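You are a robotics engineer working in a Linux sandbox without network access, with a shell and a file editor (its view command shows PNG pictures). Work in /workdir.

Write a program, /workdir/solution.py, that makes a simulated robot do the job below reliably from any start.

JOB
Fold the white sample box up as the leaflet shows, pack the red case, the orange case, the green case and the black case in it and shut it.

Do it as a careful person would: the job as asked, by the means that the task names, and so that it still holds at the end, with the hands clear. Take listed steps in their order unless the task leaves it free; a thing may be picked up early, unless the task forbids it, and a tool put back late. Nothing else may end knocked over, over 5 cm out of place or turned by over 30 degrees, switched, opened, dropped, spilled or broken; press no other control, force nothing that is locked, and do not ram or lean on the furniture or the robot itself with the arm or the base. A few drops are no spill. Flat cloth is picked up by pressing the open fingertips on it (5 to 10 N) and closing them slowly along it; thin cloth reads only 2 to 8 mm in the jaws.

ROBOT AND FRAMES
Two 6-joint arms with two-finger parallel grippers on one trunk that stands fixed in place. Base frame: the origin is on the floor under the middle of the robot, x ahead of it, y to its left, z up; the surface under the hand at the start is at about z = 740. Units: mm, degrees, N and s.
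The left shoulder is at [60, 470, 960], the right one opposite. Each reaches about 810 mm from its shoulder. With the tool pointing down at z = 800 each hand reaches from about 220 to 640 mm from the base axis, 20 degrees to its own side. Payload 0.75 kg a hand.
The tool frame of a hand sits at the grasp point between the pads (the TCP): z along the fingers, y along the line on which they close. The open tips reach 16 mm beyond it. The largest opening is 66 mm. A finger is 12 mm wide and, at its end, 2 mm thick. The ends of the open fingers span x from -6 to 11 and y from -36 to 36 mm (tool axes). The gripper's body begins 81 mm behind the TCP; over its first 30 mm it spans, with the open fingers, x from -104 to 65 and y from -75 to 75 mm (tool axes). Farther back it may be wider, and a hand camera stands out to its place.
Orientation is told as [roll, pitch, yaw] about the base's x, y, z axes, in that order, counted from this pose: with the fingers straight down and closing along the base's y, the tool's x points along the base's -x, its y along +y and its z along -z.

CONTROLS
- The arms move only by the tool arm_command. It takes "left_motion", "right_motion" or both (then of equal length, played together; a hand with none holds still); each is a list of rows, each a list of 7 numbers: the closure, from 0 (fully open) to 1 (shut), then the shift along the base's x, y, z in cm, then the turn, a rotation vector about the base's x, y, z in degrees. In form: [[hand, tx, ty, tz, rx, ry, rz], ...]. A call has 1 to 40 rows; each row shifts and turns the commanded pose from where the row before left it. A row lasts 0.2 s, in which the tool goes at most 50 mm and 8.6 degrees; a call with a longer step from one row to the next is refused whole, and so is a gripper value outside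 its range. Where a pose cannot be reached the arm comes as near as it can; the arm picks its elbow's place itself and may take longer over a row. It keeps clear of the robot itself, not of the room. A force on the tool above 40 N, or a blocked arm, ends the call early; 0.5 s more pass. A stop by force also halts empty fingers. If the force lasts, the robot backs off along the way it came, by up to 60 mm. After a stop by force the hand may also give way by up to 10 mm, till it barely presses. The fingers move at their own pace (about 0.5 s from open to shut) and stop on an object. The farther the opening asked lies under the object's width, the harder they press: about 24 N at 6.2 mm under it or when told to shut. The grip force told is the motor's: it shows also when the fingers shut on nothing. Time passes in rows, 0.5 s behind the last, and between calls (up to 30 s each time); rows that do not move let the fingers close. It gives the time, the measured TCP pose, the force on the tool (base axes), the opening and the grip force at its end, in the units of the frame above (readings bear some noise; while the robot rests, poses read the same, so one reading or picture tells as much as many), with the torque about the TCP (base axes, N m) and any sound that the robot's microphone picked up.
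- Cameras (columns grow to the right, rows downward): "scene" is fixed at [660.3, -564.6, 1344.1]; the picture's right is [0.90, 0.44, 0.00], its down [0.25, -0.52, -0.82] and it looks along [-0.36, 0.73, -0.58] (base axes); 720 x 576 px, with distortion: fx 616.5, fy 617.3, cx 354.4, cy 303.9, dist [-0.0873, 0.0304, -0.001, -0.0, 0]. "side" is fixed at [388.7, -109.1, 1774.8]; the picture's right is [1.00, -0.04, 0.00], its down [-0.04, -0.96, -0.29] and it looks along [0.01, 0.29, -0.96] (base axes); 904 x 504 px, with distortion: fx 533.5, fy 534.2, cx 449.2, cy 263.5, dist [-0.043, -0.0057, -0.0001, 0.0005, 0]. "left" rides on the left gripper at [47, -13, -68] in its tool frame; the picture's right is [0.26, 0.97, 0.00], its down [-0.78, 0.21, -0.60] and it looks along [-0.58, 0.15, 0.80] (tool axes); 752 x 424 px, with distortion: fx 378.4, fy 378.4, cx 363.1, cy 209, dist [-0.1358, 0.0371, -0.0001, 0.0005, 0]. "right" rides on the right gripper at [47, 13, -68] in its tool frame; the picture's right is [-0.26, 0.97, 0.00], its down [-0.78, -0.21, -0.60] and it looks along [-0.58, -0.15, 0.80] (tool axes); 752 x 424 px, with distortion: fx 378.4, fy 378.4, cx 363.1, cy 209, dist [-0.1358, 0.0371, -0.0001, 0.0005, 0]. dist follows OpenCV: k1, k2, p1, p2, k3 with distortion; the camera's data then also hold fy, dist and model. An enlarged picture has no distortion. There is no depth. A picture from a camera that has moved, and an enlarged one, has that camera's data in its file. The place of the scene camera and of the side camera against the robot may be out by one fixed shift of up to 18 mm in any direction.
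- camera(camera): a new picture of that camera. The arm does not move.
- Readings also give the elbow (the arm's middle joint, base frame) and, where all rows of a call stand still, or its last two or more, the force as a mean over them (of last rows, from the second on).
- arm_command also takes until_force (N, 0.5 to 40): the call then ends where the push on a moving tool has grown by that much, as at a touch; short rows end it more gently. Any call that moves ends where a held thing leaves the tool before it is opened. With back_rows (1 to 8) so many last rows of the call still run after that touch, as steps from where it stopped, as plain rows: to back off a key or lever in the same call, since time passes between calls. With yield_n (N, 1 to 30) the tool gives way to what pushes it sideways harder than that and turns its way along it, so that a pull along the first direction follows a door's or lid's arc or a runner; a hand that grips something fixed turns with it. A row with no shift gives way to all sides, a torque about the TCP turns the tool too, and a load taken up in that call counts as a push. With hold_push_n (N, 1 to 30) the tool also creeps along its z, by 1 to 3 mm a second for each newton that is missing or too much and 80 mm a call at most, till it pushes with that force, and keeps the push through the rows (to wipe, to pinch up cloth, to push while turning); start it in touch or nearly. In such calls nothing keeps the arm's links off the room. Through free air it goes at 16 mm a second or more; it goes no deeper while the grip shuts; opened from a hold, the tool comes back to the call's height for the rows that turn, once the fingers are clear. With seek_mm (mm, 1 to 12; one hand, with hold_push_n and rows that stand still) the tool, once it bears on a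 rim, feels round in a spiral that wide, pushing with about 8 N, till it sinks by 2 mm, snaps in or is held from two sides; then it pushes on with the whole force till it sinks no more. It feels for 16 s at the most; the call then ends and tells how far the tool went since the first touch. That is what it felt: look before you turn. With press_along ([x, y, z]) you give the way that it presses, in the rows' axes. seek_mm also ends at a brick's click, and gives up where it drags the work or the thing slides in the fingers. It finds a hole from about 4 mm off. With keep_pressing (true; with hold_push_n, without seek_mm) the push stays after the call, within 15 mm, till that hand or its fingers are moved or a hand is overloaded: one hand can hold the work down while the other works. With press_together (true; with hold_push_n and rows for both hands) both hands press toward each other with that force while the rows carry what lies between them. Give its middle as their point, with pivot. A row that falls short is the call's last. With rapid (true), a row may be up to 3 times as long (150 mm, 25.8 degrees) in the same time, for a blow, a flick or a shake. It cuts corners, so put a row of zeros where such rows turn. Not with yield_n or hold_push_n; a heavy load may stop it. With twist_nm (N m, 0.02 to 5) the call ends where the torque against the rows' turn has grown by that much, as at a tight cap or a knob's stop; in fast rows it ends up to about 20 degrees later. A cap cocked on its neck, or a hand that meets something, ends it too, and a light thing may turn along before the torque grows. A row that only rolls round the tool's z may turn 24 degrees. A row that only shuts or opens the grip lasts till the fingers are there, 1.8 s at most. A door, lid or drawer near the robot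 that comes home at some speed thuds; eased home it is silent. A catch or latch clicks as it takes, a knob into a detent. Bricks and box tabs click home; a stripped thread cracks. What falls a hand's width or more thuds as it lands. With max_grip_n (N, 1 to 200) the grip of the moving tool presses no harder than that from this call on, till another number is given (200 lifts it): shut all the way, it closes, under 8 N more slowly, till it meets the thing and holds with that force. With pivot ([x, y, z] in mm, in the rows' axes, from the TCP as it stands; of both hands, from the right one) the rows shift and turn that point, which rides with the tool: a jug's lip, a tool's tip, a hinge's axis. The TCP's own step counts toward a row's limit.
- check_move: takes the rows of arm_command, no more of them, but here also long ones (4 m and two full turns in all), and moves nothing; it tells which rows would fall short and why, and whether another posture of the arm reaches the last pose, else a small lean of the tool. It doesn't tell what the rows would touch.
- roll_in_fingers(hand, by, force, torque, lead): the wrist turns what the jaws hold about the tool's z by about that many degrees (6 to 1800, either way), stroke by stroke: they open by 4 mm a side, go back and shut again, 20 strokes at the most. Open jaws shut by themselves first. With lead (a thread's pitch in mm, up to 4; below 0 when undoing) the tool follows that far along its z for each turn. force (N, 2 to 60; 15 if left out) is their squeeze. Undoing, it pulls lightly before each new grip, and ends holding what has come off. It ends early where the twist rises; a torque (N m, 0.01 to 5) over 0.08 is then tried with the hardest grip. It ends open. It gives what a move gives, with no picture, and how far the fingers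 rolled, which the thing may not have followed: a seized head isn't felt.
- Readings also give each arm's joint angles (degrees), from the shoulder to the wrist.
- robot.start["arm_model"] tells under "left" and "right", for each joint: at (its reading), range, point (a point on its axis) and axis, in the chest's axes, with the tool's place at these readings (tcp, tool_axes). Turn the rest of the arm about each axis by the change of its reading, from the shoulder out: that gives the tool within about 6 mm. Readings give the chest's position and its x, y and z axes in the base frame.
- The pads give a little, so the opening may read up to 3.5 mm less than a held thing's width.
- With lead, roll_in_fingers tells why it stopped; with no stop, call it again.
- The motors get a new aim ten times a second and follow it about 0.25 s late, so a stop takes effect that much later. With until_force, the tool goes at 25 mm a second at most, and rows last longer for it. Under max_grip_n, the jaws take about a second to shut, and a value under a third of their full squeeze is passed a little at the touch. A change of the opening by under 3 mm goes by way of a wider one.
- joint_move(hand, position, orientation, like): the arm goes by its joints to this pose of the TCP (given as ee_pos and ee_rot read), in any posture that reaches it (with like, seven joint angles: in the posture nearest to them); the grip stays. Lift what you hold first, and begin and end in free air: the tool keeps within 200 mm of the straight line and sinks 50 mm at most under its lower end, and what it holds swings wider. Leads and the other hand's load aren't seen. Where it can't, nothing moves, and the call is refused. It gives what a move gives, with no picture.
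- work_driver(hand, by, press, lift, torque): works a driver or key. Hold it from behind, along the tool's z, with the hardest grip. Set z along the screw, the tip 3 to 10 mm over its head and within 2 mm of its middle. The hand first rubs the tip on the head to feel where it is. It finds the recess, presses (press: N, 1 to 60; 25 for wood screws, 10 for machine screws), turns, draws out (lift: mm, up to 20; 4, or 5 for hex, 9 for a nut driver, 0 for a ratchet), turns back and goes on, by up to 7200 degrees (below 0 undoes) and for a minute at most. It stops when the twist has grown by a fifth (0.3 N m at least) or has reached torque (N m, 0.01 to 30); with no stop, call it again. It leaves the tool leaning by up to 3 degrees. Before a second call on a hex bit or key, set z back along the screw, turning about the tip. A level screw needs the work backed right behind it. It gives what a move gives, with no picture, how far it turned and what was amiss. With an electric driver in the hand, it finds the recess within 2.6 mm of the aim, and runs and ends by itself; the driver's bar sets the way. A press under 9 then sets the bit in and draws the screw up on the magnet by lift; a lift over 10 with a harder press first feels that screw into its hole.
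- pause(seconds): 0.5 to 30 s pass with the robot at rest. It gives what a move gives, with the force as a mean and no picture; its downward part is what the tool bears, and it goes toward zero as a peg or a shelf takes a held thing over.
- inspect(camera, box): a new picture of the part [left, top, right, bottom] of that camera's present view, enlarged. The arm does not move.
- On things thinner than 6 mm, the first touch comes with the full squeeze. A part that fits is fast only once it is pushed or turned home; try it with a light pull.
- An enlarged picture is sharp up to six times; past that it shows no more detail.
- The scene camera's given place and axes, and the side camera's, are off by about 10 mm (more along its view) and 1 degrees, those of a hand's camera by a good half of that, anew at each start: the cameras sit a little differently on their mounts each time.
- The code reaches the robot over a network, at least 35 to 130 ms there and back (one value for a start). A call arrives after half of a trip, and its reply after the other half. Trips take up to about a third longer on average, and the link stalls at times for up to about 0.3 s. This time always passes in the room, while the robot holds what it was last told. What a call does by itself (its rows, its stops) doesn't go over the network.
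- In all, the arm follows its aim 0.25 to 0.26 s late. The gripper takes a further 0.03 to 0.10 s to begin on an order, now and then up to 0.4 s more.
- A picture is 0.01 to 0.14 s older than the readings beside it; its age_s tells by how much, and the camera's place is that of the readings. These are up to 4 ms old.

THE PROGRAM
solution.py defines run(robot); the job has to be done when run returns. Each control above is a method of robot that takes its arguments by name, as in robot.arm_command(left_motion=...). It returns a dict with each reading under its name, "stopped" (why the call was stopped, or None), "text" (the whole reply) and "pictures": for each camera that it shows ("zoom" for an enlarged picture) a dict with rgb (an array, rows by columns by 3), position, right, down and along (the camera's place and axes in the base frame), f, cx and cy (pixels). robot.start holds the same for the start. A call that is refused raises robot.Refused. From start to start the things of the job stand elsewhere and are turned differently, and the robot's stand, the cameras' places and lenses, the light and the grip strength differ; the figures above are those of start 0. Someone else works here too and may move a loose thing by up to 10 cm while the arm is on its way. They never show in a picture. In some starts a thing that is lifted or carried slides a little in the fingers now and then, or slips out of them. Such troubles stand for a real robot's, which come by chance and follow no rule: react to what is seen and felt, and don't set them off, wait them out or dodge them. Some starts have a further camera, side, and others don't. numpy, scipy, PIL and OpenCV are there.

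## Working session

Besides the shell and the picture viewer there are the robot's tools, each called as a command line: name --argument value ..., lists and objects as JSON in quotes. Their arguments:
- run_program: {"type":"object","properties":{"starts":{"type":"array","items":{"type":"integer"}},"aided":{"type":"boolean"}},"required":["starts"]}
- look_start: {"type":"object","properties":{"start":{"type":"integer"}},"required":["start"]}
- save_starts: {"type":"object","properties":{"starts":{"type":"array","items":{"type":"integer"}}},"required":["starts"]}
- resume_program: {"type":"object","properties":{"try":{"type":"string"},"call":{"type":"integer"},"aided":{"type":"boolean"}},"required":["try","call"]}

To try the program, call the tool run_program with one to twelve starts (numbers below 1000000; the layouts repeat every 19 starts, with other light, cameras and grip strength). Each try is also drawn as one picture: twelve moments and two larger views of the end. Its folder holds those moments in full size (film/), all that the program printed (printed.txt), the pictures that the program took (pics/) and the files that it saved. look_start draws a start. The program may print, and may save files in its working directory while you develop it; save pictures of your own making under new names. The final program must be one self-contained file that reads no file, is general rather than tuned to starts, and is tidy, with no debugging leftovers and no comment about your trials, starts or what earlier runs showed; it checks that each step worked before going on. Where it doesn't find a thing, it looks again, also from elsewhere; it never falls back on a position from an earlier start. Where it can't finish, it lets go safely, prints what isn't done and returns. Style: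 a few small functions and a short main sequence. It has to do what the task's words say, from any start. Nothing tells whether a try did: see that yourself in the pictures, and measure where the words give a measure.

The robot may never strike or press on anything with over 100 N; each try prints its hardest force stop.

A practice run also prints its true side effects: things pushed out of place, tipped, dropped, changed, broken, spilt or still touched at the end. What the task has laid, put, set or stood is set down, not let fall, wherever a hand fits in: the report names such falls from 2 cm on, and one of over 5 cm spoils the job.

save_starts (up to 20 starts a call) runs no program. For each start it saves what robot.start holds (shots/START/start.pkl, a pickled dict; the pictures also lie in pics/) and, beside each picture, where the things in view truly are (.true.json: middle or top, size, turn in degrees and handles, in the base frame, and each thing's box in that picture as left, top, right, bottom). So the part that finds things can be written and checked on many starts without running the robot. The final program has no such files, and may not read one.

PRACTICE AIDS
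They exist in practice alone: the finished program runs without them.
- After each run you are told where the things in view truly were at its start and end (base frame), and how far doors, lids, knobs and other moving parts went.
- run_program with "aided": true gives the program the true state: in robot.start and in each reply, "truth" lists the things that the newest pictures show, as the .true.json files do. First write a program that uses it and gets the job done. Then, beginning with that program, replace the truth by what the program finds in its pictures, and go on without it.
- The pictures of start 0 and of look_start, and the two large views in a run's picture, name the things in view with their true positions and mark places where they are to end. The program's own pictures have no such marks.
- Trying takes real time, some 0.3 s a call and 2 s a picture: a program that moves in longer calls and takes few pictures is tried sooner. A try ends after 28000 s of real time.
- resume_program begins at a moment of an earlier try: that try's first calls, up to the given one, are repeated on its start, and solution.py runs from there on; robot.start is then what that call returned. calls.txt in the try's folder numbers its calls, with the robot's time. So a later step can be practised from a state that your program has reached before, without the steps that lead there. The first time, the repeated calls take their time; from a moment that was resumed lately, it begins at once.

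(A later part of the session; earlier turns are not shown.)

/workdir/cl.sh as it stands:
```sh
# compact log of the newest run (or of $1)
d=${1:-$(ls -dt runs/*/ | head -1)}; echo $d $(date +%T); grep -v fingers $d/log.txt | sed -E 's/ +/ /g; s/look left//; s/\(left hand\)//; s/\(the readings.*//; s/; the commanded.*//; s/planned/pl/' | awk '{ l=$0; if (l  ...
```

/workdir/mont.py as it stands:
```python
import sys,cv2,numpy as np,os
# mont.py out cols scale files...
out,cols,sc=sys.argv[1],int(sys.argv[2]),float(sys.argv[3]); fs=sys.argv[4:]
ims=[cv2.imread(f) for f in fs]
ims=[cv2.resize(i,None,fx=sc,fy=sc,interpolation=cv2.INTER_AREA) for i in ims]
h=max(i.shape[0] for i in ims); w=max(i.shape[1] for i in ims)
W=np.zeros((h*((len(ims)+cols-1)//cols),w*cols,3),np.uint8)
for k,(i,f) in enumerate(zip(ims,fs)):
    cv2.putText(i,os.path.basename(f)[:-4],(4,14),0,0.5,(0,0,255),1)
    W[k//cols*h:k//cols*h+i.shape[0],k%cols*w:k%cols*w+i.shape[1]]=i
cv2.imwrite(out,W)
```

```bash
cd /workdir && cat src/e_fold.py src/dev.py
```

```text
# ---------------------------------------------------------------- folding
# A path is a list of stages; a stage is a speed and a list of (fingertip pose, opening, downward push).
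INNER, MIDDLE, OUTER = -1, 0, 1


def hinge(frames, name):
    """Frame on a panel's crease: x along it, y toward the panel when flat, z up from its parent."""
    point, axis = crease(name)
    return frames[NAMES.index(PANELS[name][0])] @ frame(np.array([axis, np.cross(Z, axis), Z]).T, point)


def jaws(place, side, finger, y, z, roll, width, push=0., order=None, shove=0.):
    """Waypoint with one fingertip at (y, z) of a hinge frame; a positive roll raises the outer finger."""
    rotation = turn(X * roll) @ hand_pose(Z, -Z, Y * side)[:3, :3]
    middle = np.array([0, y, z]) - finger * width / 2 * np.array([0, cos(roll), sin(roll)])
    return place @ frame(rotation, middle), width if order is None else order, -push * Z - shove * place[:3, 1]


def perform(arm, path):
    for speed, points in path:
        poses, widths, pushes = zip(*points)
        if speed:
            arm.follow(poses, widths, speed, pushes, free=speed >= 100)
        else:
            arm.swing(poses[0], widths[0])


def opening(length, inside, roll, angle):
    """Opening at which the outer finger touches a flap while the inner one stands this far inside its crease."""
    lead = angle - roll
    at_edge = length * cos(lead) + inside * cos(roll) + HALF * sin(lead) - .1 * (length * sin(lead) - inside * sin(roll))
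    at_tip = (HALF + inside * sin(angle) + HALF * cos(angle)) / sin(max(lead, 60))
    return max(at_edge, at_tip) if lead > 70 else at_edge


def stroke_steps(length, rest, inside, goal):
    """Angle of the flap, roll of the hand and opening in a stroke. The flap's edge sticks to the pad until it is
    steep enough to slide up it."""
    height, steps = max(length * sin(rest) - HALF * cos(rest) - HALF, 0), []
    for roll in np.arange(0, 41 if rest < 8 else 49, 4):
        lead = np.degrees(np.arcsin(min((height + inside * sin(roll)) / length, sin(72))))
        steps.append((roll + lead, roll))
    if lead > 58:
        steps += [(angle, min(roll, 150 - .7 * angle)) for angle in np.arange(roll + lead + 6, 95 + 2 * inside, 6)]
    return [(angle, roll, opening(length, inside, roll, angle)) for angle, roll in steps if angle <= goal]


def springback(peak):
    """Angle that a crease keeps after being bent this far."""
    return max(.56 * (peak - 12), peak - 65)


def between(place, side, inner, outer, push=0., load=0.):
    """Waypoint with the two fingertips at these (y, z) of a hinge frame."""
    span = np.subtract(outer, inner)
    width = min(np.linalg.norm(span), OPEN)
    return jaws(place, side, INNER, *inner, heading(span), width, push, max(width - load, 0))


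def let_go(arm, place, side, inside, roll, by):
    """Open the fingers round the inner one, so that the flap springs back without dragging the box, and rise."""
    def at(width, z=HALF, push=0., order=None):
        return jaws(place, side, INNER, -inside, z, roll, min(width, OPEN), push, order)

    widths = np.linspace(arm.width, min(arm.width + by, OPEN), int(by / 5) + 2)
    perform(arm, [(90, [at(widths[0], push=8, order=arm.grip)] + [at(width, push=8) for width in widths[1:]] +
                   [at(widths[-1], 6), jaws(place, side, INNER, -inside, 60, min(roll, 20), OPEN)])])


def stroke(arm, place, side, length, rest, goal, hold=0, strip=None):
    """One finger holds the card down inside a crease (within a strip beside it, if one is given) while the other
    takes the flap by its edge and folds it over. Gives the angle that the flap should have reached."""
    wanted = np.mean(strip) if strip else min(OPEN - 5 - length * cos(rest) - HALF * sin(rest), length - 3)
    width = stroke_steps(length, rest, wanted, goal)[0][2]
    first, start = np.interp(rest, [2, 6, 15], [-170 / width, -120 / width, -.5]), min(width + 10, OPEN)
    push, wide, inside = np.interp(rest, [8, 20, 40], [24, 20, 15]), 5. * (rest > 8), wanted

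    def at(roll, width, order=None, z=HALF, force=None, out=0., shove=0.):
        return jaws(place, side, INNER, out - inside, z, roll, width, push if force is None else force, order, shove)

    perform(arm, [(0, [at(first, OPEN, z=65, force=0, out=wide)]),
                  (100, [at(first, OPEN, z=28, force=0, out=wide), at(first, start, z=9, force=0)])])
    arm.settle(at(first, start, z=9)[0], 1.2 if strip else 3., 2 if strip else 1)
    for attempt in range(4):
        perform(arm, [(50, [at(first, start, z=1, force=0), at(first, start, force=16)])])
        push += np.clip(17 - arm.force[2], -3, 12) * (attempt == 0)
        if rest >= 22:
            break
        for _ in range(3):
            order = (arm.width if arm.squeeze > 2 else min(width, arm.grip - 2)) - 4.6
            perform(arm, [(90, [at(first, order + 4.6, order)])])
            if arm.squeeze > (10 if rest < 8 else 6):
                break
        held = apply(np.linalg.inv(place), arm.tip[:3, 3])[1] - arm.width / 2
        inside -= np.clip(width - arm.width + .5, -3 - 3 * bool(strip), 6)
        place = place @ frame(origin=Y * (held + inside))
        if strip: log('  strip held %.1f inside %.1f w %.1f sq %.0f'%(held,inside,arm.width,arm.squeeze))
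        if not strip or strip[0] < inside < strip[1]:
            break
        lift, inside = [at(first, start), at(first, start, z=7, force=0)], wanted
        perform(arm, [(90, lift + [at(first, start, z=7, force=0)])])
        if attempt == 3:
            return rest
    steps = stroke_steps(length, rest, inside, goal)
    for part in (steps[:5], steps[4:8], steps[7:]) if rest < 30 else [steps]:
        spare = arm.width - part[0][2] if rest < 22 or part[0][1] else 0
        points = [at(roll, w + spare, min(w + spare - np.interp(roll, [0, 45], [4.6, 3.2]), arm.grip), shove=2)
                  for _, roll, w in part[1:]]
        perform(arm, [(np.interp(rest, [8, 35], [28, 55]), points)])
        if rest < 8 and arm.width < arm.grip + .5:
            break
    steps = part
    angle, roll, _ = steps[-1]
    if hold and angle > goal - 25:
        arm.robot.pause(seconds=hold)
    let_go(arm, place, side, inside, roll, np.interp(angle, [40, 90, 140], [8, 20, 45]))
    return angle


def sweep(arm, place, side, length, rest, goal, thick=HALF, hold=0):
    """Fold a flap that already stands right over, the outer fingertip circling the crease."""
    inner = (-min(length + 4, OPEN - 3 - length * (cos(rest) - .1)), HALF)

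    def at(angle, push=14.):
        radius, off = np.interp(angle, [rest, 100, 180], [12, 26, 28]), np.interp(angle, [rest, 100], [12, thick + .5])
        return between(place, side, inner, radius * np.array([cos(angle), sin(angle)]) +
                       off * np.array([sin(angle), -cos(angle)]), push)

    def open_at(z, push=0., wide=0.):
        return jaws(place, side, INNER, inner[0] + wide, z, 1, OPEN, push)

    perform(arm, [(0, [open_at(75, wide=9)]), (100, [open_at(28, wide=9), open_at(9, wide=1)]), (40, [open_at(1), open_at(1, 13)]),
                  (55, [at(angle) for angle in np.linspace(rest + 10, goal, 14)])])
    log('  sweep',arm.width,arm.squeeze,np.linalg.norm(arm.force).round(),'d %.0f'%inner[0])
    if hold:
        arm.robot.pause(seconds=hold)
    perform(arm, [(90, [at(angle, 9) for angle in np.linspace(goal, 85, 8)] + [jaws(place, side, INNER, inner[0], 5, 15, OPEN)]),
                  (100, [jaws(place, side, INNER, inner[0], 70, 10, OPEN)])])


def roll_path(place, side, front, rim, inner):
    """The inner finger turns the inner wall over the ears and down while the outer one backs the front wall."""
    def at(slope, lift=0., push=0., load=0.):
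        def ray(angle, length):
            return length * np.array([cos(angle), sin(angle)])
        wall = np.interp(slope, [first, max(first + 1, 175), 230], [front, 93, 90])
        top = np.interp(slope, [205, 270], [rim, max(rim, 70)])
        tip = ray(wall, 43.1) + ray(wall + top, 6.7) + ray(slope, 29) + ray(slope - 90, HALF)
        outside = max(ray(wall, 43.1)[0], (ray(wall, 43.1) + ray(wall + top, 6.7))[0]) + HALF
        width = outside - tip[0] + np.interp(slope, [190, 215], [9, 0])
        return jaws(place, side, INNER, tip[0] + 2 * (slope < 175), tip[1] + lift, 0, width, push, max(width - load, 0))

    first = front + rim + inner
    return [at(first, 25), at(first, 7)] + [at(slope) for slope in np.linspace(first, 270, 12)] + \
        [at(270, load=10), at(270, -5, push=12, load=10)]


def ear_path(box, name, rest, flip, goal=132.):
    """One finger stands on the bottom inside a corner while the other sweeps the ear round toward it."""
    corner = np.sign(PANELS[name][1])
    stand = np.array([22., 32.])

    def at(angle, z=HALF, push=14., wide=0.):
        reach, off = np.interp(angle, [-8, 130], [15, 37]), np.interp(angle, [-8, 130], [21, 2])
        sweep = reach * np.array([sin(angle), -cos(angle)]) - off * np.array([cos(angle), sin(angle)])
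        a, b = ((np.array([86.5, 65.7]) - p) * corner for p in (stand, sweep))
        place = box @ frame(turn(Z * (heading(b - a) - 90)), np.r_[a, 0])
        return jaws(place, corner.prod() * flip, INNER, wide, z, 5, min(np.linalg.norm(b - a) + wide, OPEN), push)

    start, back = min(rest - 3, 50), np.linspace(goal, 45, 10)
    return [(0, [at(start, 70, 0, 13)]), (100, [at(start, 22, 0, 13), at(start, 8, 0, 2)]), (50, [at(start, 1, 0), at(start)]),
            (80, [at(angle) for angle in np.linspace(start, goal, 16)]),
            (110, [at(angle) for angle in back] + [at(45, 5, 0), at(45, 70, 0)])]
# ---- development harness
import pickle, sys, time, os, traceback
np.set_printoptions(precision=1, suppress=True, linewidth=220)
TRUE={'right side':'side+','left side':'side-','right front ear':'front ear+','left front ear':'front ear-','right back ear':'back ear+','left back ear':'back ear-','front wall':'front','wall top':'rim','inner wall':'inner','back wall':'back','lid':'lid','right lid wing':'wing+','left lid wing':'wing-','lid flap':'flap'}
SHORT=dict(zip(NAMES,'B s+ s- fe+ fe- be+ be- F rim in bk lid w+ w- flap'.split()))
class Rob:
    def __init__(s,r): s.r=r; s.n=0; s.start=r.start; s.Refused=r.Refused; s.last=r.start; s.truth=r.start.get('truth'); s.clock=0; s.trace=[]
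    def __getattr__(s,k):
        def f(**kw):
            s.n+=1; r=getattr(s.r,k)(**kw); s.last=r; s.clock=r.get('clock',s.clock)
            if r.get('pictures'): s.truth=r.get('truth')
            if k=='arm_command':
                extra=[' '.join(l for l in r['text'].split('chest axes')[-1].split('\n')[1:] if not l.startswith('stops so far'))]
                if extra and extra[0].strip(): log('   !!',extra[0].strip()[:300])
            return r
        return f
RB=None; LOG=None
def log(*a):
    if LOG: print('[%d %.0fs]'%(RB.n,RB.clock),*a,file=LOG,flush=True)
    else: print(*a)
def truth_angles():
    return {TRUE[t['name'][17:]]:t['now'] for t in RB.truth or [] if t['name'][17:] in TRUE}
def truth_box():
    for t in RB.truth or []:
        if t['name']=='white sample box': return t
def tstr():
    b=truth_box(); a=truth_angles()
    return ('T(%d %d %d y%d t%d) '%(*b['centre'],b['yaw'],b['tilt']) if b else '')+' '.join('%s=%.0f'%(SHORT[k],a[k]) for k in NAMES if k in a and abs(a[k])>.7)
def overlay(w,view,state):
    im=view.picture['rgb'][...,::-1].copy(); C=w.camera(view.name,view.picture,state)
    for u in project(view.picture,C,box_edges(w.frames(state),C)[1]):
        if abs(u).max()<3000: cv2.circle(im,(int(u[0]*8),int(u[1]*8)),8,(0,0,255),-1,cv2.LINE_AA,3)
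    return im
def DEBUG(w,view,state,share):
    global LASTLOOK
    LASTLOOK=view,state,share
    if RB is None: return
    t=truth_angles(); bad=' '.join('%s~%.0f'%(SHORT[k],state[slot(k)]) for k in t if abs(state[slot(k)]-t[k])>5)
    log('look',view.name,'%.2f'%share,'E(%.0f %.0f y%.0f)'%tuple(state[[0,1,5]]),bad,'|',tstr())
    os.makedirs('dbg',exist_ok=True); cv2.imwrite('dbg/%03d_%s.jpg'%(RB.n,view.name),overlay(w,view,state))
    if share<=SURE or bad: pickle.dump((w.state,w.cov,view.name,view.picture),open('dbg/%03d.pkl'%RB.n,'wb'))
def where(w,a,tag=''):
    B=np.linalg.inv(w.box()); log(tag,'tip',apply(B,a.tip[:3,3]),'err',B[:3,:3]@gap(a.true_tool(a.goal)@TIP,a.tip)[:3],'f',a.force.round(),'w',a.width,a.squeeze)
def snap(w,tag='',centre=(0,-40,30),r=110):
    v=w.view('scene',apply(w.box(),[centre]),r); os.makedirs('dbg',exist_ok=True); cv2.imwrite('dbg/%03d_z%s.jpg'%(RB.n,tag),v.picture['rgb'][...,::-1]); log('snap',tag,tstr())
def variant():
    m=re.search(r'start(\d+)',os.getcwd()); return int(m[1])//19 if m else 0
if 'run' in globals(): job=run
def run(robot):
    global RB,LOG
    RB=Rob(robot); LOG=open('log.txt','w')
    try: job(RB); log('END')
    except Exception: log("ERR "+" ".join(traceback.format_exc().split("\n")[-7:])[-500:])
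```

```bash
cd /workdir && cat src_bak1/dev2.py; cat exp.py; cat lib.py mock.py
```

```text
# ---- development harness
import pickle, sys, time, os, traceback
np.set_printoptions(precision=1, suppress=True, linewidth=220)
TRUE={'right side':'side+','left side':'side-','right front ear':'front ear+','left front ear':'front ear-','right back ear':'back ear+','left back ear':'back ear-','front wall':'front','wall top':'rim','inner wall':'inner','back wall':'back','lid':'lid','right lid wing':'wing+','left lid wing':'wing-','lid flap':'flap'}
SHORT=dict(zip(NAMES,'B s+ s- fe+ fe- be+ be- F rim in bk lid w+ w- flap'.split()))
class Rob:
    def __init__(s,r): s.r=r; s.n=0; s.start=r.start; s.Refused=r.Refused; s.last=r.start; s.truth=r.start.get('truth'); s.clock=0; s.trace=[]
    def __getattr__(s,k):
        def f(**kw):
            s.n+=1; r=getattr(s.r,k)(**kw); s.last=r; s.clock=r.get('clock',s.clock)
            if r.get('pictures'): s.truth=r.get('truth')
            if k=='arm_command':
                extra=[' '.join(l for l in r['text'].split('chest axes')[-1].split('\n')[1:] if not l.startswith('stops so far'))]
                if extra and extra[0].strip(): log('   !!',extra[0].strip()[:300])
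            return r
        return f
RB=None; LOG=None
def log(*a):
    if LOG: print('[%d %.0fs]'%(RB.n,RB.clock),*a,file=LOG,flush=True)
    else: print(*a)
def truth_angles():
    return {TRUE[t['name'][17:]]:t['now'] for t in RB.truth or [] if t['name'][17:] in TRUE}
def truth_box():
    for t in RB.truth or []:
        if t['name']=='white sample box': return t
def tstr():
    b=truth_box(); a=truth_angles()
    return ('T(%d %d %d y%d t%d) '%(*b['centre'],b['yaw'],b['tilt']) if b else '')+' '.join('%s=%.0f'%(SHORT[k],a[k]) for k in NAMES if k in a and abs(a[k])>.7)
def overlay(w,name,view,state):
    im=view.picture['rgb'][...,::-1].copy(); C=w.camera(name,view.picture,state)
    P=[(project(view.picture,C,box_edges(w.frames(state),C)[1]),(0,0,255))]
    if name in w.arms: P.append((project(view.picture,w.arms[name].true_mount(state[w.ERRORS[name]]),finger_edges(w.arms[name].width)[0]),(0,255,0)))
    for U,c in P:
        for u in U:
            if abs(u).max()<3000: cv2.circle(im,(int(u[0]*8),int(u[1]*8)),8,c,-1,cv2.LINE_AA,3)
    return im
def DEBUG(w,name,view,state,share,n,fingers):
    if RB is None: return
    if fingers: log('fingers',name,'%.2f/%d'%(share,n),state[w.ERRORS[name]][11:]); return
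    log('look',name,'%.2f/%d'%(share,n),state[[0,1,5]],' '.join('%s=%.0f'%(SHORT[k],a) for k,a in zip(NAMES[1:],state[6:20]) if abs(a)>.7),'|',tstr())
    os.makedirs('dbg',exist_ok=True); cv2.imwrite('dbg/%03d_%s.jpg'%(RB.n,name),overlay(w,name,view,state))
def dump(w):
    return dict(n=RB.n,state=w.state.copy(),cov=w.cov.copy(),arms={k:{a:b for a,b in v.__dict__.items() if a not in('robot','errors')} for k,v in w.arms.items()},extra={a:b for a,b in w.__dict__.items() if a not in ('robot','state','cov','arms')})
def ckpt(w,name):
    RB.pause(seconds=.5)
    pickle.dump(dump(w),open('ck_%s.pkl'%name,'wb')); log('CKPT',name)
def load(robot,d):
    w=World.__new__(World); w.robot=robot; w.state=d['state'].copy(); w.cov=d['cov'].copy(); w.arms={}; w.__dict__.update(d['extra'])
    for k,v in d['arms'].items():
        a=Arm.__new__(Arm); a.push=np.zeros(3); a.__dict__.update(v); a.robot=robot; a.errors=w.state[w.ERRORS[k]]; w.arms[k]=a
        old=a.reading
        if k+'_ee_pos' in robot.start:
            a.read(robot.start)
            if np.linalg.norm(gap(old,a.reading)[:3])>3: log('RESYNC',k,gap(old,a.reading)); a.resync()
    return w
def begin(robot,path=None):
    global RB,LOG,W
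    RB=Rob(robot); LOG=open('log.txt','w')
    if path is None: W=World(RB); return W
    global SNAP
    d=pickle.load(open('/workdir/runs/'+path,'rb')); RB.n=d['n']; W=load(RB,d); SNAP=getattr(W,'pictures',None); return W
def where(w,a,tag=''):
    B=np.linalg.inv(w.box()); log(tag,a.side,'tip',apply(B,a.tip[:3,3]),'dir',(B@a.tip)[:3,2]*100,'goalerr',B[:3,:3]@gap(a.true_tool(a.goal)@TIP,a.tip)[:3],'f',a.force,'w',a.width,a.squeeze)
def snap(w,cam='scene',centre=(0,20,20),r=170,tag='',quiet=False):
    pic=SNAP[cam]; C=camera_pose(pic); p=apply(w.box(),centre); u=project(pic,C,p); s=r*pic['f']/np.linalg.norm(p-C[:3,3]); H,W=pic['rgb'].shape[:2]
    b=[int(max(u[0]-s,0)),int(max(u[1]-s*.75,0)),int(min(u[0]+s,W)),int(min(u[1]+s*.75,H))]
    z=RB.inspect(camera=cam,box=b)['pictures']['zoom']; os.makedirs('dbg',exist_ok=True); cv2.imwrite('dbg/%03d_z%s.jpg'%(RB.n,tag),z['rgb'][...,::-1]); quiet or log('snap',tag,tstr())
def use_start(n):
    global SNAP
    SNAP=pickle.load(open('/workdir/shots/%d/start.pkl'%n,'rb'))['pictures']
def run(robot):
    try: main(robot)
    except Exception: log("ERR "+" ".join(traceback.format_exc().split("\n")[-5:])[-400:])
def pair(w,a,b,along):
    """Pose and width with the -y finger's lowest corner at a and the +y finger's at b (box frame)."""
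    a,b=np.array(a,float),np.array(b,float); T=hand_pose((a+b)/2,along,b-a)
    T[:3,3]+=T[:3,0]*5*np.sign(T[2,0])*min(1,abs(T[2,0])*8)
    return w.box()@T,np.linalg.norm(b-a)
def tru(w,a,tag=''):
    r=RB.camera(camera=a.side); os.makedirs('dbg',exist_ok=True); cv2.imwrite('dbg/%03d_%s.jpg'%(RB.n,tag),overlay(w,a.side,View(r['pictures'][a.side]),w.state)); log('pic',tag,tstr())
def low(w,p,along,across,width,which=-1):
    """Pose (base frame) with the lowest corner of finger `which` (-1/+1 along across, 0 middle) at p (box frame)."""
    T=hand_pose(p,along,np.array(across,float)); T[:3,3]-=T[:3,1]*which*width/2
    T[:3,3]+=T[:3,0]*5*np.sign(T[2,0])*min(1,abs(T[2,0])*8)
    return w.box()@T
def press(w,a,p,along,across,depth=10):
    a.swing(low(w,np.add(p,[0,0,50]),along,across,0),0); a.follow([low(w,np.add(p,[0,0,8]),along,across,0)]); T=low(w,p,along,across,0); a.follow([T,T],speed=25,push=[Z*0,-Z*depth]); where(w,a,'press')
def ang(tag='',cam='scene'):
    r=RB.camera(camera=cam); log('ang',tag,tstr())
def viewpose(arm,target,dist,along,across):
    T=hand_pose(np.zeros(3),along,np.array(across,float)); C=T@np.linalg.inv(TIP)@arm.true_mount()
    return shifted(T,target-C[:3,3]-dist*unit(C[:3,2]-.25*C[:3,1]))
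def calib(w,a):
    c=apply(w.box(),[0,-10,0]); Rz=turn(Z*heading(c-a.shoulder))
    for k,(dist,al,yaw) in enumerate([(270,(0,0,-1),0),(220,(.1,.5,-1),50),(220,(.1,-.5,-1),-50),(200,(-.2,0,-1),0),(200,(.6,0,-1),90)]):
        T=[viewpose(a,c,dist+far*60,Rz@np.add(al,X*far*.15),Rz@turn(Z*yaw/(1+far))@Y) for far in range(4)]; T=[t for t in T if a.slack(t)>0 and t[2,3]>850]
        if T: a.swing(T[0],66); w.look(a.side,fingers=k==0)
    log(a.errors)
def zoom(a,box,tag):
    z=RB.inspect(camera=a.side,box=box)['pictures']['zoom']; os.makedirs('dbg',exist_ok=True); cv2.imwrite('dbg/%03d_z%s.jpg'%(RB.n,tag),z['rgb'][...,::-1]); log('snap',tag,tstr())
def best_side(a,f):
    return max((1,-1),key=lambda s:min(a.slack(T) for T in f(s))-.1*abs(a.joints_for(f(s)[0])[5]))
def cur_side(a,H):
    return 1 if a.tip[:3,1]@H[:3,1]>0 else -1
def show(w,a,path,pics=True):
    for k,stage in enumerate(path):
        perform(a,[stage]); where(w,a,'st%d'%k)
        if pics is True or (pics and k in pics): tru(w,a,'st%d'%k)
def track(w,a,guesses=({},),sigma=6.,slip=(4,1.5),here=True):
    w.loosen(*slip)
    if here and w.look(a.side,guesses=guesses,sigma=sigma): return
    c=np.r_[np.mean([PANELS[n][1] for n in guesses[0]] or [(0,0)],0)*.8,15]
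    for spin in (0,35):
        overview(w,a,c,240,spin)
        if w.look(a.side,guesses=guesses,sigma=sigma,wide=(28,20)): return
    log('LOST'); retruth(w); w.look(a.side)
def edge_of(w,name,panel,y):
    H=hinge(w.frames(),name); p=apply(np.linalg.inv(H)@w.frames()[NAMES.index(panel)],[0,y,0]); return np.hypot(*p[1:]),heading(p[1:])
def pick_side(a,H,k):
    return best_side(a,lambda s:[jaws(H,s,0,0,10,r,30)[0] for r in (0,45)]) 
def guard(a,f,default):
    try: return f()
    except Failed as e: log('FAIL',e); a.follow([shifted(a.tip,Z*50)],OPEN,free=False); return default
def span(g,rest,step=12): return np.linspace(g+3,rest,int((g+3-rest)/step)+2)
def shadow(w,centre=(0,-40,20),r=150):
    pickle.dump((w.state,w.cov),open('dbg/%03d.pkl'%(RB.n+1),'wb')); snap(w,centre=centre,r=r,tag='s',quiet=True)
    pickle.dump((RB.last['pictures']['zoom'],RB.truth),open('dbg/%03d_pic.pkl'%RB.n,'wb'))
def fold(w,a,name,L,want,goal=146,n=8,x=0,centre=True,hold=10):
    for k in range(n+1):
        rest=w.angle(name)
        if rest>want-2*max(k-4,0): break
        if k==n: raise Failed(name)
        if centre: recentre(w,a)
        H=hinge(w.frames(),name)@frame(origin=X*x); s=pick_side(a,H,k)
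        reach=guard(a,lambda:stroke(a,H,s,L,rest,goal,hold),goal)
        track(w,a,[{name:x} for x in span(max(springback(reach)+6*(reach>goal-25),rest),rest)])
def ears(w,a):
    for name in ('front ear+','back ear+','back ear-','front ear-'):
        for k in range(3):
            if w.angle(name)>55: break
            if k==2: raise Failed(name)
            recentre(w,a)
            guard(a,lambda:perform(a,max((ear_path(w.box(),name,w.angle(name),f) for f in (1,-1)),key=lambda P:min(5,*(a.slack(p[0]) for st in P for p in st[1])))),0)
            p=PANELS[name][0]; w.expect(p,w.angle(p),8); shadow(w,(0,0,20),180); track(w,a,[{name:x} for x in (68,35,0)],10,here=False)
def split(w):
    shadow(w); t=truth_angles()
    if 'rim' in t and 'inner' in t: w.expect('rim',t['rim'],2); w.expect('inner',t['inner'],2)
def precrease(w,a,want=68):
    for k in range(10):
        r,i=w.angle('rim'),w.angle('inner'); total=r+i
        if total>want: break
        if k==9: raise Failed('roll')
        recentre(w,a,within=35)
        if i<26 and r<15:
            H=hinge(w.frames(),'inner'); reach=guard(a,lambda:stroke(a,H,pick_side(a,H,k),40.4,i,150,strip=(.6,4.4)),150)
        else:
            name='rim' if r>i else 'inner'; L,rest=edge_of(w,name,'inner',-159.2); H=hinge(w.frames(),name)
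            reach=guard(a,lambda:stroke(a,H,pick_side(a,H,k),L,rest,144),144)
        g=max(springback(reach),total)
        track(w,a,[{'rim':r+(x-total)*(r>max(i,15)),'inner':i+(x-total)*(r<=max(i,15))} for x in span(g,total)]); split(w)
def raise_front(w,a):
    for k in range(6):
        f=w.angle('front')
        if f>49-k: break
        if k==5: raise Failed('front')
        recentre(w,a,within=35)
        L,rest=edge_of(w,'front','rim',-118.8); H=hinge(w.frames(),'front'); s=pick_side(a,H,0)
        reach=guard(a,lambda:stroke(a,H,s,L+1,max(rest,8.1),103,hold=12),100)
        track(w,a,[{'front':x} for x in span(max(springback(reach),f),f)]); split(w)
def start_aided(robot):
    global SNAP
    w=begin(robot); SNAP=w.pictures={k:dict(v,rgb=v['rgb'][...,:1]) for k,v in robot.start['pictures'].items()}
    b=truth_box(); w.place(*b['centre'][:2],b['yaw'],5,1); a=w.arms['left']; calib(w,a); return w,a
def retruth(w,cam='scene'):
    RB.camera(camera=cam); b=truth_box(); w.place(*b['centre'][:2],b['yaw'],3,1.5)
    for k,v in truth_angles().items(): w.expect(k,v,1.5)
def overview(w,a,centre=(0,0,0),dist=260,spin=0):
    c=apply(w.box(),centre); Rz=turn(Z*heading(c-a.shoulder))
    T=[viewpose(a,c,dist,Rz@(sin(t),0,-cos(t)),Rz@turn(Z*spin)@Y) for t in (0,12,25,40)]
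    T=[shifted(t,Z*max(CLEAR-t[2,3],0)) for t in T]; a.swing(next((t for t in T if a.slack(t)>2),T[-1]),66)
STATION=np.array([395.,225.])
def drag(w,a,p,yaw,move,spin,width=66,push=15):
    B=w.box(); P=B@frame(turn(Z*yaw),(*p,0)); move=np.r_[move,0]
    def at(k,z,f,s): return jaws(shifted(about(P[:3,3],Z*spin*k)@P,move*k),s,0,0,z,0,width,f)
    s=best_side(a,lambda s:[at(k,HALF,0,s)[0] for k in (0,1)]); pull=unit(move)*min(6,np.linalg.norm(move)/3)
    n=int(abs(spin)/15)+1
    perform(a,[(0,[at(0,70,0,s)]),(100,[at(0,9,0,s)]),(50,[at(0,1,0,s),at(0,HALF,push,s)]),(80,[(T,g,f+pull) for T,g,f in (at(k,HALF,push,s) for k in np.linspace(.1,1,n+1))]+[at(1,HALF,push,s)])])
    M=a.tip[:3,3]-P[:3,3]; M[2]=0
    perform(a,[(100,[at(1,4,0,s),at(1,70,0,s)])]); E=shifted(about(P[:3,3],Z*spin)@B,M); w.place(*E[:2,3],heading(E[:,0]),3,1+abs(spin)/8)
    overview(w,a); track(w,a)
def recentre(w,a,target=STATION,within=22):
    d=target-w.state[:2]
    if np.linalg.norm(d)>within: log('drag',d); drag(w,a,(0,0),heading(w.box()[:2,3]-a.shoulder[:2])-w.state[5],d,0,30)
def rollover(w,a):
    for n in range(3):
        log('est',w.state[6:20]); H=hinge(w.frames(),'front'); P=roll_path(H,cur_side(a,H),*(w.angle(n) for n in('front','rim','inner')))
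        perform(a,[(0,P[:1]),(100,P[1:2])]); a.settle(P[1][0],1.5,2)
        try:
            for i,j in ((2,5),(5,7),(7,9),(9,11),(11,14),(14,15),(15,16)):
                perform(a,[(30,P[i:j])]); where(w,a,'p%d'%j); snap(w,centre=(0,-60,30),r=120,tag='p%d'%j)
        except Failed as e: log('FAIL',e)
        a.follow([a.tip],a.width+16,free=False); a.follow([shifted(a.tip,Z*80)],free=False); snap(w,centre=(0,-60,30),r=120,tag='r')
        t=truth_angles(); retruth(w); overview(w,a); w.look(a.side); t=truth_angles()|t; shadow(w)
        if t['front']>84 and t['rim']+t['inner']>170: return True
        if t['front']<40: raise_front(w,a)
def stage(name,f,*args):
    try: f(*args); log('DONE',name,tstr())
    except Exception as e:
        log('STAGE FAILED',name," ".join(traceback.format_exc().split("\n")[-4:])[-200:])
        for a in W.arms.values():
            if a.tip[2,3]<850:
                try: a.follow([a.tip],OPEN,free=False); a.follow([shifted(a.tip,Z*70)],free=False)
                except Exception: log('stuck')
def radial(a,p,tilt=0,spin=0):
    Rz=turn(Z*heading(np.asarray(p)-a.shoulder)); return hand_pose(p,Rz@[sin(tilt),0,-cos(tilt)],Rz@turn(Z*spin)@Y)
def park(a):
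    a.swing(radial(a,(380,380,960) if a.side=='left' else (330,-300,960)),OPEN)
def grasp_pose(p,yaw,t,z=743.):
    c=np.array([cos(yaw),sin(yaw),0]); d=np.cross(c,Z)
    return hand_pose(np.r_[p[:2],z+5*abs(sin(t))]+d*7*np.tan(np.radians(t)),d*sin(t)-Z*cos(t),c)
def best_grasp(a,p,yaw):
    rad=heading(np.array(p[:2])-a.shoulder[:2]); off=wrap(4*(yaw-rad))/4
    ok=[(t+.7*m,t,rad+90+off-np.clip(off,-m,m)) for m in (0,8,15) for t in range(0,51,5)]
    return min([g for g in ok if a.slack(grasp_pose(p,g[2],g[1]))>2] or [(999,0,0)])
def carry(a,T,U):
    a.swing(shifted(T,Z*85),OPEN); a.follow([shifted(T,Z*25)]); a.settle(shifted(T,Z*25),2,1); a.follow([T],speed=60); a.settle(T,2,1)
    a.follow([a.tip],38); log('  grip',a.width,a.squeeze)
    a.follow([shifted(T,Z*85)],free=False); a.swing(shifted(U,Z*85)); a.follow([shifted(U,Z*25)]); a.settle(shifted(U,Z*25),1.5,2); a.follow([U],speed=50); log('  put',a.width,a.squeeze,gap(U,a.tip)[:3])
    a.follow([U],53); a.follow([shifted(U,Z*85)])
RELAY=np.array([440.,15.,748.])
def true_cases(w):
    out={}
    for cam in ('scene',):
        RB.camera(camera=cam); b=truth_box(); off=w.state[:2]-b['centre'][:2]
        for t in RB.truth:
            if t['name']=='case' and abs(apply(np.linalg.inv(w.box()),t['centre'])[:2]).max()>75: out[tuple(t['centre'][:2]+off)]=t['yaw']
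    return sorted(out.items(),key=lambda c:np.linalg.norm(c[0]-RELAY[:2]))
def pack(w):
    L,R=w.arms['left'],w.arms['right']; slots=[(-36,32),(36,32),(-36,-24),(36,-24)]; park(L); cal=False
    for k in range(9):
        C=true_cases(w)
        if not C or not slots: break
        p,yaw=C[0]; g={a:best_grasp(a,p,yaw) for a in (L,R)}; log('case',np.array(p),g[L],g[R])
        if g[L][1]<=15 and g[L][0]<99:
            _,t,y=g[L]; U=min((grasp_pose(apply(w.box(),(*slots[0],0)),w.state[5]+f,t,746.5) for f in (0,180)),key=lambda U:abs(L.joints_for(U)[5])); slots.pop(0)
            carry(L,grasp_pose(p,y,t),U); track(w,L); park(L)
        else:
            a=min(g,key=g.get); _,t,y=g[a]
            if a is R and not cal: calib(w,R); cal=True
            rad=heading(RELAY-L.shoulder); carry(a,grasp_pose(p,y,t),grasp_pose(RELAY,rad+(90 if a is L else 180),t)); park(a)
    return cal
def move_box(w,a,x,y,yaw):
    B=w.box(); E=frame(turn(Z*yaw),(x,y,B[2,3])); opts=[]
    for t in (0,10,20,30):
        for sx in (-1,1):
            for f in (1,-1):
                G=hand_pose((sx*(86.5+25*cos(w.angle('side+' if sx>0 else 'side-'))),5,22),(0,-sin(t),-cos(t)),X*f); opts.append((min(a.slack(B@G),a.slack(E@G),8)-t*.1,G))
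    G=max(opts,key=lambda o:o[0])[1]
    a.swing(shifted(B@G,Z*60),36); a.follow([B@G]); a.follow([B@G],0); a.follow([E@G],speed=110,free=False); a.follow([a.tip],36,free=False); a.follow([shifted(a.tip,Z*60)])
    w.place(x,y,yaw,5,3); track(w,a,here=False)
def lid_parts(w,a):
    for name,L in (('flap',35.5),('wing+',34.6),('wing-',34.6)):
        for k in range(8):
            rest=w.angle(name)
            if rest>(93 if name=='flap' else 86): break
            H=hinge(w.frames(),name); s=pick_side(a,H,k)
            if rest>58: reach=166 if name=='flap' else 158; guard(a,lambda:sweep(a,H,s,L,rest,reach),0)
            else: reach=guard(a,lambda:stroke(a,H,s,L,rest,146),146)
            track(w,a,[{name:x} for x in span(max(springback(reach),rest),rest)])
def chain(B,back,lid,r,h):
    ang=np.zeros(14); ang[NAMES.index('back')-1]=back; ang[NAMES.index('lid')-1]=lid
    return apply(panel_frames(B,ang)[NAMES.index('lid')],(0,112.1+r,h))
def close_lid(w):
    L,R=w.arms['left'],w.arms['right']; park(L); calib(w,R); B=w.box()
    p=apply(B,(-30,-24,18.5)); T=radial(R,p,32); R.swing(shifted(T,Z*70),20); R.follow([shifted(T,Z*10)]); R.follow([T,T],speed=40,push=[Z*0,-Z*14]); where(w,R,'anchor')
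    s=best_side(L,lambda s:[B@hand_pose((0,200,50),-Z,Y*s)]); ex=B[:3,0]
    def hand(p,lean,width,finger):
        T=hand_pose(p,turn(ex*lean)@-Z,B[:3,1]*s); T[:3,3]-=T[:3,1]*s*finger*width/2; return T
    P=[hand(chain(B,k,0,126,13),k*.6,0,0) for k in (0,10,20,30)]
    L.swing(shifted(P[0],Z*70),40); L.follow(P[:1]); L.follow(P[:1],0); L.follow(P[1:],speed=70,free=False); snap(w,tag='l30',centre=(0,60,50),r=220)
    L.follow([hand(chain(B,30,0,129,13),18,60,1)],[60],free=False)
    def push(back,lid,r,lean): return hand(chain(B,back,lid,r,-HALF-1),lean,60,1)
    L.follow([hand(chain(B,35,0,130,0),10,60,1),push(45,0,122,0),push(60,0,112,-10),push(75,0,108,-15),push(90,0,105,-15)],speed=70,free=False); snap(w,tag='l90',centre=(0,60,50),r=220)
    L.follow([push(90,12,105,-15),push(90,25,105,-15)],speed=60,free=False); snap(w,tag='l115',centre=(0,60,50),r=220)
    R.follow([shifted(T,Z*10)],free=False); R.follow([shifted(T,Z*45-T[:3,2]*20),shifted(T,Z*45-T[:3,2]*20-B[:3,1]*120)]); park(R)
    for lid,lean,r in ((45,-20,100),(60,-25,95),(72,-25,92),(82,-25,90),(91,-25,90)):
        L.follow([push(90,lid,r,lean)],speed=40,push=-Z*4,free=False); where(w,L,'lid%d'%lid); snap(w,tag='l%d'%(90+lid),centre=(0,0,40),r=150)
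    L.follow([push(90,91,90,-25)],speed=40,push=-Z*14,free=False); RB.pause(seconds=3); snap(w,tag='lp',centre=(0,0,40),r=150)
    L.follow([shifted(L.tip,Z*90)],free=False); snap(w,tag='lr',centre=(0,0,40),r=150); RB.pause(seconds=10); snap(w,tag='lr2',centre=(0,0,40),r=150)
def main(robot):
    w,a=start_aided(robot)
    fold(w,a,'side+',42.8,78); fold(w,a,'side-',42.8,78)
    ears(w,a); precrease(w,a); raise_front(w,a); recentre(w,a,STATION,30)
    if rollover(w,a): log('ROLLED')
import sys,os,pickle,numpy as np,cv2,glob
src=''.join(open(f).read() for f in sorted(glob.glob('/workdir/src/[a-k]_*.py'))+['/workdir/src/dev.py'])
exec(compile(src,'src','exec'))
class R0:
    def __init__(s,n): s.start=pickle.load(open('/workdir/shots/%d/start.pkl'%n,'rb'))
def world(n=18,x=410,y=215,yaw=35,**ang):
    w=World(R0(n)); w.place(x,y,yaw,1,1); return w
def qs(a,path):
    Q=np.array([a.joints_for(p[0]) for st in path for p in st[1]]); return Q.min(0),Q.max(0)
"""Kinematic dry run of solution.py, to catch Python errors: python3 mock.py START"""
import sys,os,pickle,copy,numpy as np,cv2
n=int(sys.argv[1]); S=pickle.load(open('/workdir/shots/%d/start.pkl'%n,'rb')); os.makedirs('/tmp/mock',exist_ok=True); os.chdir('/tmp/mock')
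G={}; exec(compile(open('/workdir/solution.py').read(),'solution.py','exec'),G)
import json
class M:
    class Refused(Exception): pass
    def __init__(s):
        s.start=copy.copy(S); s.st={k:v for k,v in S.items() if k!='pictures'}; s.t=0; s.T={}
        s.truth=json.load(open('/workdir/shots/%d/pics/000_scene.true.json'%n))['things']; s.start['truth']=s.truth
        if len(sys.argv)>2:
            d=pickle.load(open('/workdir/runs/'+sys.argv[2],'rb'))
            for k in('left','right'): s.set(k,d['arms'][k]['aim'])
            s.start.update(s.st)
        for k in('left','right'):
            r,p,y=s.st[k+'_ee_rot']; t=G['turn']; s.T[k]=G['frame'](t(G['Z']*y)@t(G['Y']*p)@t(G['X']*r)@G['DOWN'],s.st[k+'_ee_pos'])
    def set(s,k,T):
        from scipy.spatial.transform import Rotation as R
        s.T[k]=T; s.st[k+'_ee_pos']=list(T[:3,3]); s.st[k+'_ee_rot']=list(R.from_matrix(T[:3,:3]@G['DOWN'].T).as_euler('xyz',degrees=True))
    def rep(s,**k): return dict(s.st,clock=s.t,stopped=None,text='chest axes\n',pictures={},truth=s.truth)|k
    def arm_command(s,**kw):
        for k in('left','right'):
            rows=kw.get(k+'_motion')
            if rows:
                assert 1<=len(rows)<=40; T=s.T[k]
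                for r in rows:
                    assert 0<=r[0]<=1 and np.linalg.norm(r[1:4])<=5 and np.linalg.norm(r[4:])<=8.6 and np.isfinite(r).all(),r
                    T=G['advance'](T,np.r_[np.array(r[1:4])*10,r[4:]])
                s.set(k,T); s.st[k+'_gripper_width']=min(66*(1-rows[-1][0])+3,66); s.st[k+'_gripper_force']=10.; m=len(rows)
        s.t+=.2*m+.6; return s.rep()
    def pause(s,seconds): s.t+=seconds; return s.rep()
    def camera(s,camera): return s.rep(pictures={camera:S['pictures'].get(camera,S['pictures']['scene'])})
    def inspect(s,camera,box): return s.rep(pictures={'zoom':S['pictures']['scene']})
G['World'].look=lambda s,name,fingers=False,guesses=({},),sigma=6.,**k:([s.expect(a,b,2) for a,b in guesses[0].items()],.9)[1]
G['split']=lambda w:0; S0=G['stroke']; G['stroke']=lambda *a,**k:S0(*a,**{x:y for x,y in k.items() if x!='strip'}); G['run'](M()); L=open('log.txt').read().split('\n'); print('\n'.join(l[:160] for l in L[-int(os.environ.get('N',6)):]))
```

```bash
cd /workdir && ls runs | tail -20; ls start0/pics; cat t3.py; cat dm.sh c2.sh; nproc; free -g
```

```text
049_start18
050_start10
050_start18
050_start37
050_start9
051_start18
052_start18
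053_start18
054_start18
055_start18
056_start18
057_start18
058_start18
059_start10
059_start18
060_start10
061_start10
061_start18
062_start10
062_start37
000_left.json
000_left.png
000_right.json
000_right.png
000_scene.json
000_scene.png
000_side.json
000_side.png
from lib import *
import time,json
for n in range(19):
    r=R0(n); w=World(r); th=json.load(open('shots/%d/pics/000_scene.true.json'%n))['things']+json.load(open('shots/%d/pics/000_side.true.json'%n))['things']
    b=[t for t in th if t['name']=='white sample box'][0]; C=list({tuple(t['centre']):t for t in th if t['name']=='case'}.values()); line=''
    for cam in ('scene','side'):
        w=World(r); w.place(430,150,0); v=View(cam,r.start['pictures'][cam]); t=time.time(); ok=w.look(v,shift=260,spin=180); t=time.time()-t
        st=LASTLOOK=globals().get('LASTLOOK') or sys.modules['lib'].LASTLOOK
        st=sys.modules['lib'].LASTLOOK
        line+=' %s %.2f %s %.1fs'%(cam,st[2],np.r_[st[1][:2]-b['centre'][:2],wrap(st[1][5]-b['yaw'])].round().astype(int),t)
        off=(w.state[:2]-b['centre'][:2])*ok; t=time.time(); F=cases_in(w,v); t=time.time()-t
        for c,p in F.items():
            k=min(C,key=lambda k:np.linalg.norm(p[:2,3]-off-k['centre'][:2])); line+=' %s:%.0f/%.0f'%(c[0],np.linalg.norm(p[:2,3]-off-k['centre'][:2]),wrap(4*(heading(p[:,0])-k['yaw']))/4)
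    print(n,line,'%.1f'%t)
# dm.sh cols scale [glob...]: montage of the newest run's debug pictures
d=$(ls -dt runs/*/ | head -1); c=$1; s=$2; shift; shift; f=""; for g in "${@:-*}"; do f="$f $(ls $d/dbg/$g.jpg)"; done; python3 mont.py v/m.png $c $s $f
W=600 sh cl.sh $1 | sed -E 's/ [0-9.]+\/[0-9]+ \[[^]]*\][^|]*\|//; s/dir \[[^]]*\]//; s/ +/ /g; s/ be[+-]=[0-9]+//g' | cut -c1-${WW:-200}
2
               total        used        free      shared  buff/cache   available
Mem:               3           0           3           0           0           3
Swap:              0           0           0
```

View /workdir/start0/pics/000_side.png

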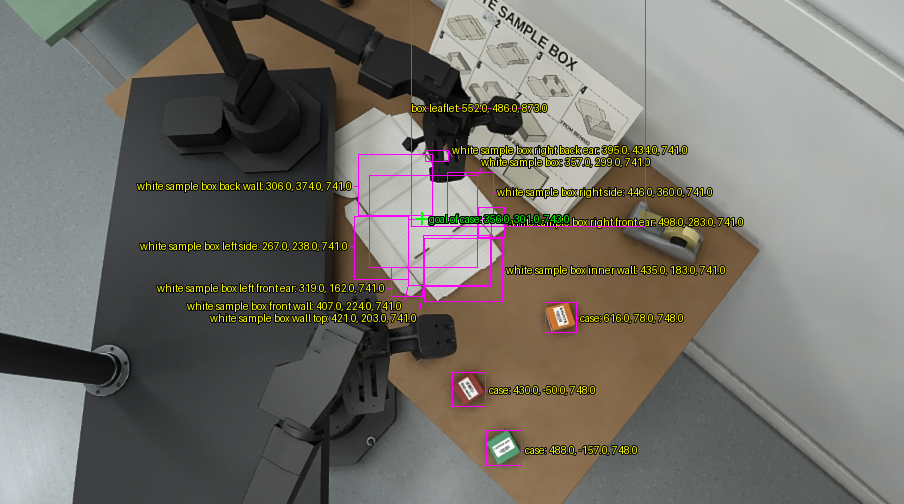

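```bash
cd /workdir && cut -c1-200 runs/062_start10/log.txt | sed -E 's/ [0-9.]+\/[0-9]+ \[[^]]*\][^|]*\|//' | head -70; cat cl.sh; cat runs/062_start10/calls.txt | tail -3
```

```text
[2 2s] fingers left 0.99/102 [ 0.7  5.6 -4.9  0.3  0.1  0.6]
[2 2s] look left T(362 224 741 y41 t0) 
[4 6s] look left T(362 224 741 y41 t0) 
[6 11s] look left T(362 224 741 y41 t0) 
[8 15s] look left T(362 224 741 y41 t0) 
[8 15s] [ 0.   0.1  0.2 -0.6 -1.2  1.3  0.  -0.1 -1.   0.5  1.1  0.5  5.5 -4.9  0.2  0.2  0.6]
[8 15s] drag [30.4  2.4]
[15 24s] look left T(385 230 741 y42 t0) 
[25 43s] look left T(386 232 741 y43 t0) s+=25
[34 60s] look left T(371 219 741 y44 t0) s+=37
[41 90s] look left T(366 218 741 y44 t0) s+=80 fe+=-1 be+=-1
[41 90s] drag [25.1  7.1]
[48 104s] look left T(387 230 741 y45 t0) s+=80 fe+=-1 be+=-1
[57 122s] look left T(386 232 741 y44 t0) s+=79 s-=26
[66 141s] look left T(398 246 741 y44 t0) s+=79 s-=34
[70 154s]    !! stopped in row 27 (left hand): the force on the tool passed its limit at 40 N (the readings are from after the stop); the commanded pose is now the measured one
[70 154s] FAIL the left arm was stopped in row 27 (left hand): the force on the tool passed its limit at 40 N (the readings are from after the stop); the commanded pose is now the measured one
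[72 155s] look left T(418 267 741 y44 t0) s+=79 s-=39
[74 161s] look left T(418 267 741 y44 t0) s+=79 s-=39
[74 161s] drag [-24.6 -41.2]
[81 182s] look left T(394 233 742 y42 t0) s+=79 s-=39
[88 208s] look left T(395 234 741 y41 t0) s+=79 s-=85 fe-=-6 be-=-6
[96 235s] look left T(384 257 742 y27 t0) s+=77 s-=84 fe+=69 fe-=-6 be-=-6
[96 235s] drag [  7.9 -30. ]
[103 249s] look left T(389 232 741 y27 t0) s+=77 s-=84 fe+=69 fe-=-6 be-=-6
[111 268s] look left T(390 234 741 y27 t0) s+=78 s-=84 fe+=69 be+=69 be-=-6
[119 296s] look left T(390 228 741 y21 t0) s+=78 s-=76 fe-=-6 be+=69 be-=71
[121 304s] look left T(390 228 741 y21 t0) s+=78 s-=76 fe-=-6 be+=69 be-=71
[121 304s] LOST
[123 304s] look left T(390 228 741 y21 t0) s+=78 s-=76 fe-=-6 be+=69 be-=71
[132 340s] look left T(389 228 741 y21 t0) s+=78 s-=76 fe+=69 fe-=67 be+=69 be-=71
[134 347s] look left T(389 228 741 y21 t0) s+=78 s-=76 fe+=69 fe-=67 be+=69 be-=71
[140 362s]   strip held 0.4 inside 1.8 w 42.7 sq 14
[145 373s] look left T(386 225 742 y20 t0) s+=78 s-=76 fe+=69 fe-=67 be+=69 be-=71 in=12
[152 383s]   strip held 1.2 inside 0.3 w 40.5 sq 8
[156 388s]   strip held 1.9 inside -1.8 w 38.4 sq 14
[159 392s]   strip held -0.6 inside -0.7 w 39.5 sq 6
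[163 397s]   strip held 0.3 inside -0.9 w 39.3 sq 12
[165 398s] look left T(385 228 742 y21 t0) s+=78 s-=76 fe+=68 fe-=66 be+=69 be-=71 rim=-1 in=11
[172 407s]   strip held 1.4 inside 0.7 w 41.0 sq 9
[177 420s] look left T(385 224 742 y20 t0) s+=77 s-=76 fe+=68 fe-=66 be+=69 be-=71 in=27
[187 438s] look left T(376 240 742 y19 t0) s+=77 s-=76 fe+=68 fe-=66 be+=68 be-=70 in=34
[189 443s] look left T(376 240 742 y19 t0) s+=77 s-=76 fe+=68 fe-=66 be+=68 be-=70 in=34
[197 466s] look left T(373 244 742 y19 t0) s+=77 s-=76 fe+=69 fe-=67 be+=68 be-=70 rim=1 in=67
[209 491s] look left T(359 275 742 y19 t0) s+=77 s-=76 fe+=69 fe-=67 be+=68 be-=70 rim=1 in=24
[211 497s] look left T(359 275 742 y19 t0) s+=77 s-=76 fe+=69 fe-=67 be+=68 be-=70 rim=1 in=24
[213 505s] look left T(359 275 742 y19 t0) s+=77 s-=76 fe+=69 fe-=67 be+=68 be-=70 rim=1 in=24
[213 505s] LOST
[215 505s] look left T(359 275 742 y19 t0) s+=77 s-=76 fe+=69 fe-=67 be+=68 be-=70 rim=1 in=24
[216 505s] drag [ 34.1 -48.7]
[223 524s] look left T(391 228 742 y19 t0) s+=77 s-=76 fe+=69 fe-=66 be+=68 be-=70 rim=1
[234 546s] look left T(387 234 742 y19 t0) s+=77 s-=76 fe+=69 fe-=66 be+=68 be-=70 in=23
[246 571s] look left T(381 239 742 y18 t0) s+=77 s-=76 fe+=69 fe-=66 be+=68 be-=70 in=22
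[258 595s] look left T(377 243 742 y17 t0) s+=77 s-=76 fe+=69 fe-=66 be+=68 be-=70 in=22
[271 620s] look left T(374 244 742 y17 t0) s+=77 s-=76 fe+=69 fe-=66 be+=68 be-=70 in=22
[272 620s] ERR   File "solution.py", line 972, in raise_front     if k==5: raise Failed('front')              ^^^^^^^^^^^^^^^^^^^^^ <run_path>.Failed: front 
# compact log of the newest run (or of $1)
d=${1:-$(ls -dt runs/*/ | head -1)}; echo $d $(date +%T); grep -v fingers $d/log.txt | sed -E 's/ +/ /g; s/look left//; s/\(left hand\)//; s/\(the readings.*//; s/; the commanded.*//; s/planned/pl/' | awk '{ l=$0; if (l !~ /T\(|CKPT/) sub(/^\[[0-9]+ [0-9]+s\]/,"",l); if ($0 ~ /T\(|CKPT/) print l; else printf "%s;", l }' | cut -c1-${W:-330}
270 619.5 s arm_command
271 619.6 s camera
272 622.5 s inspect
```

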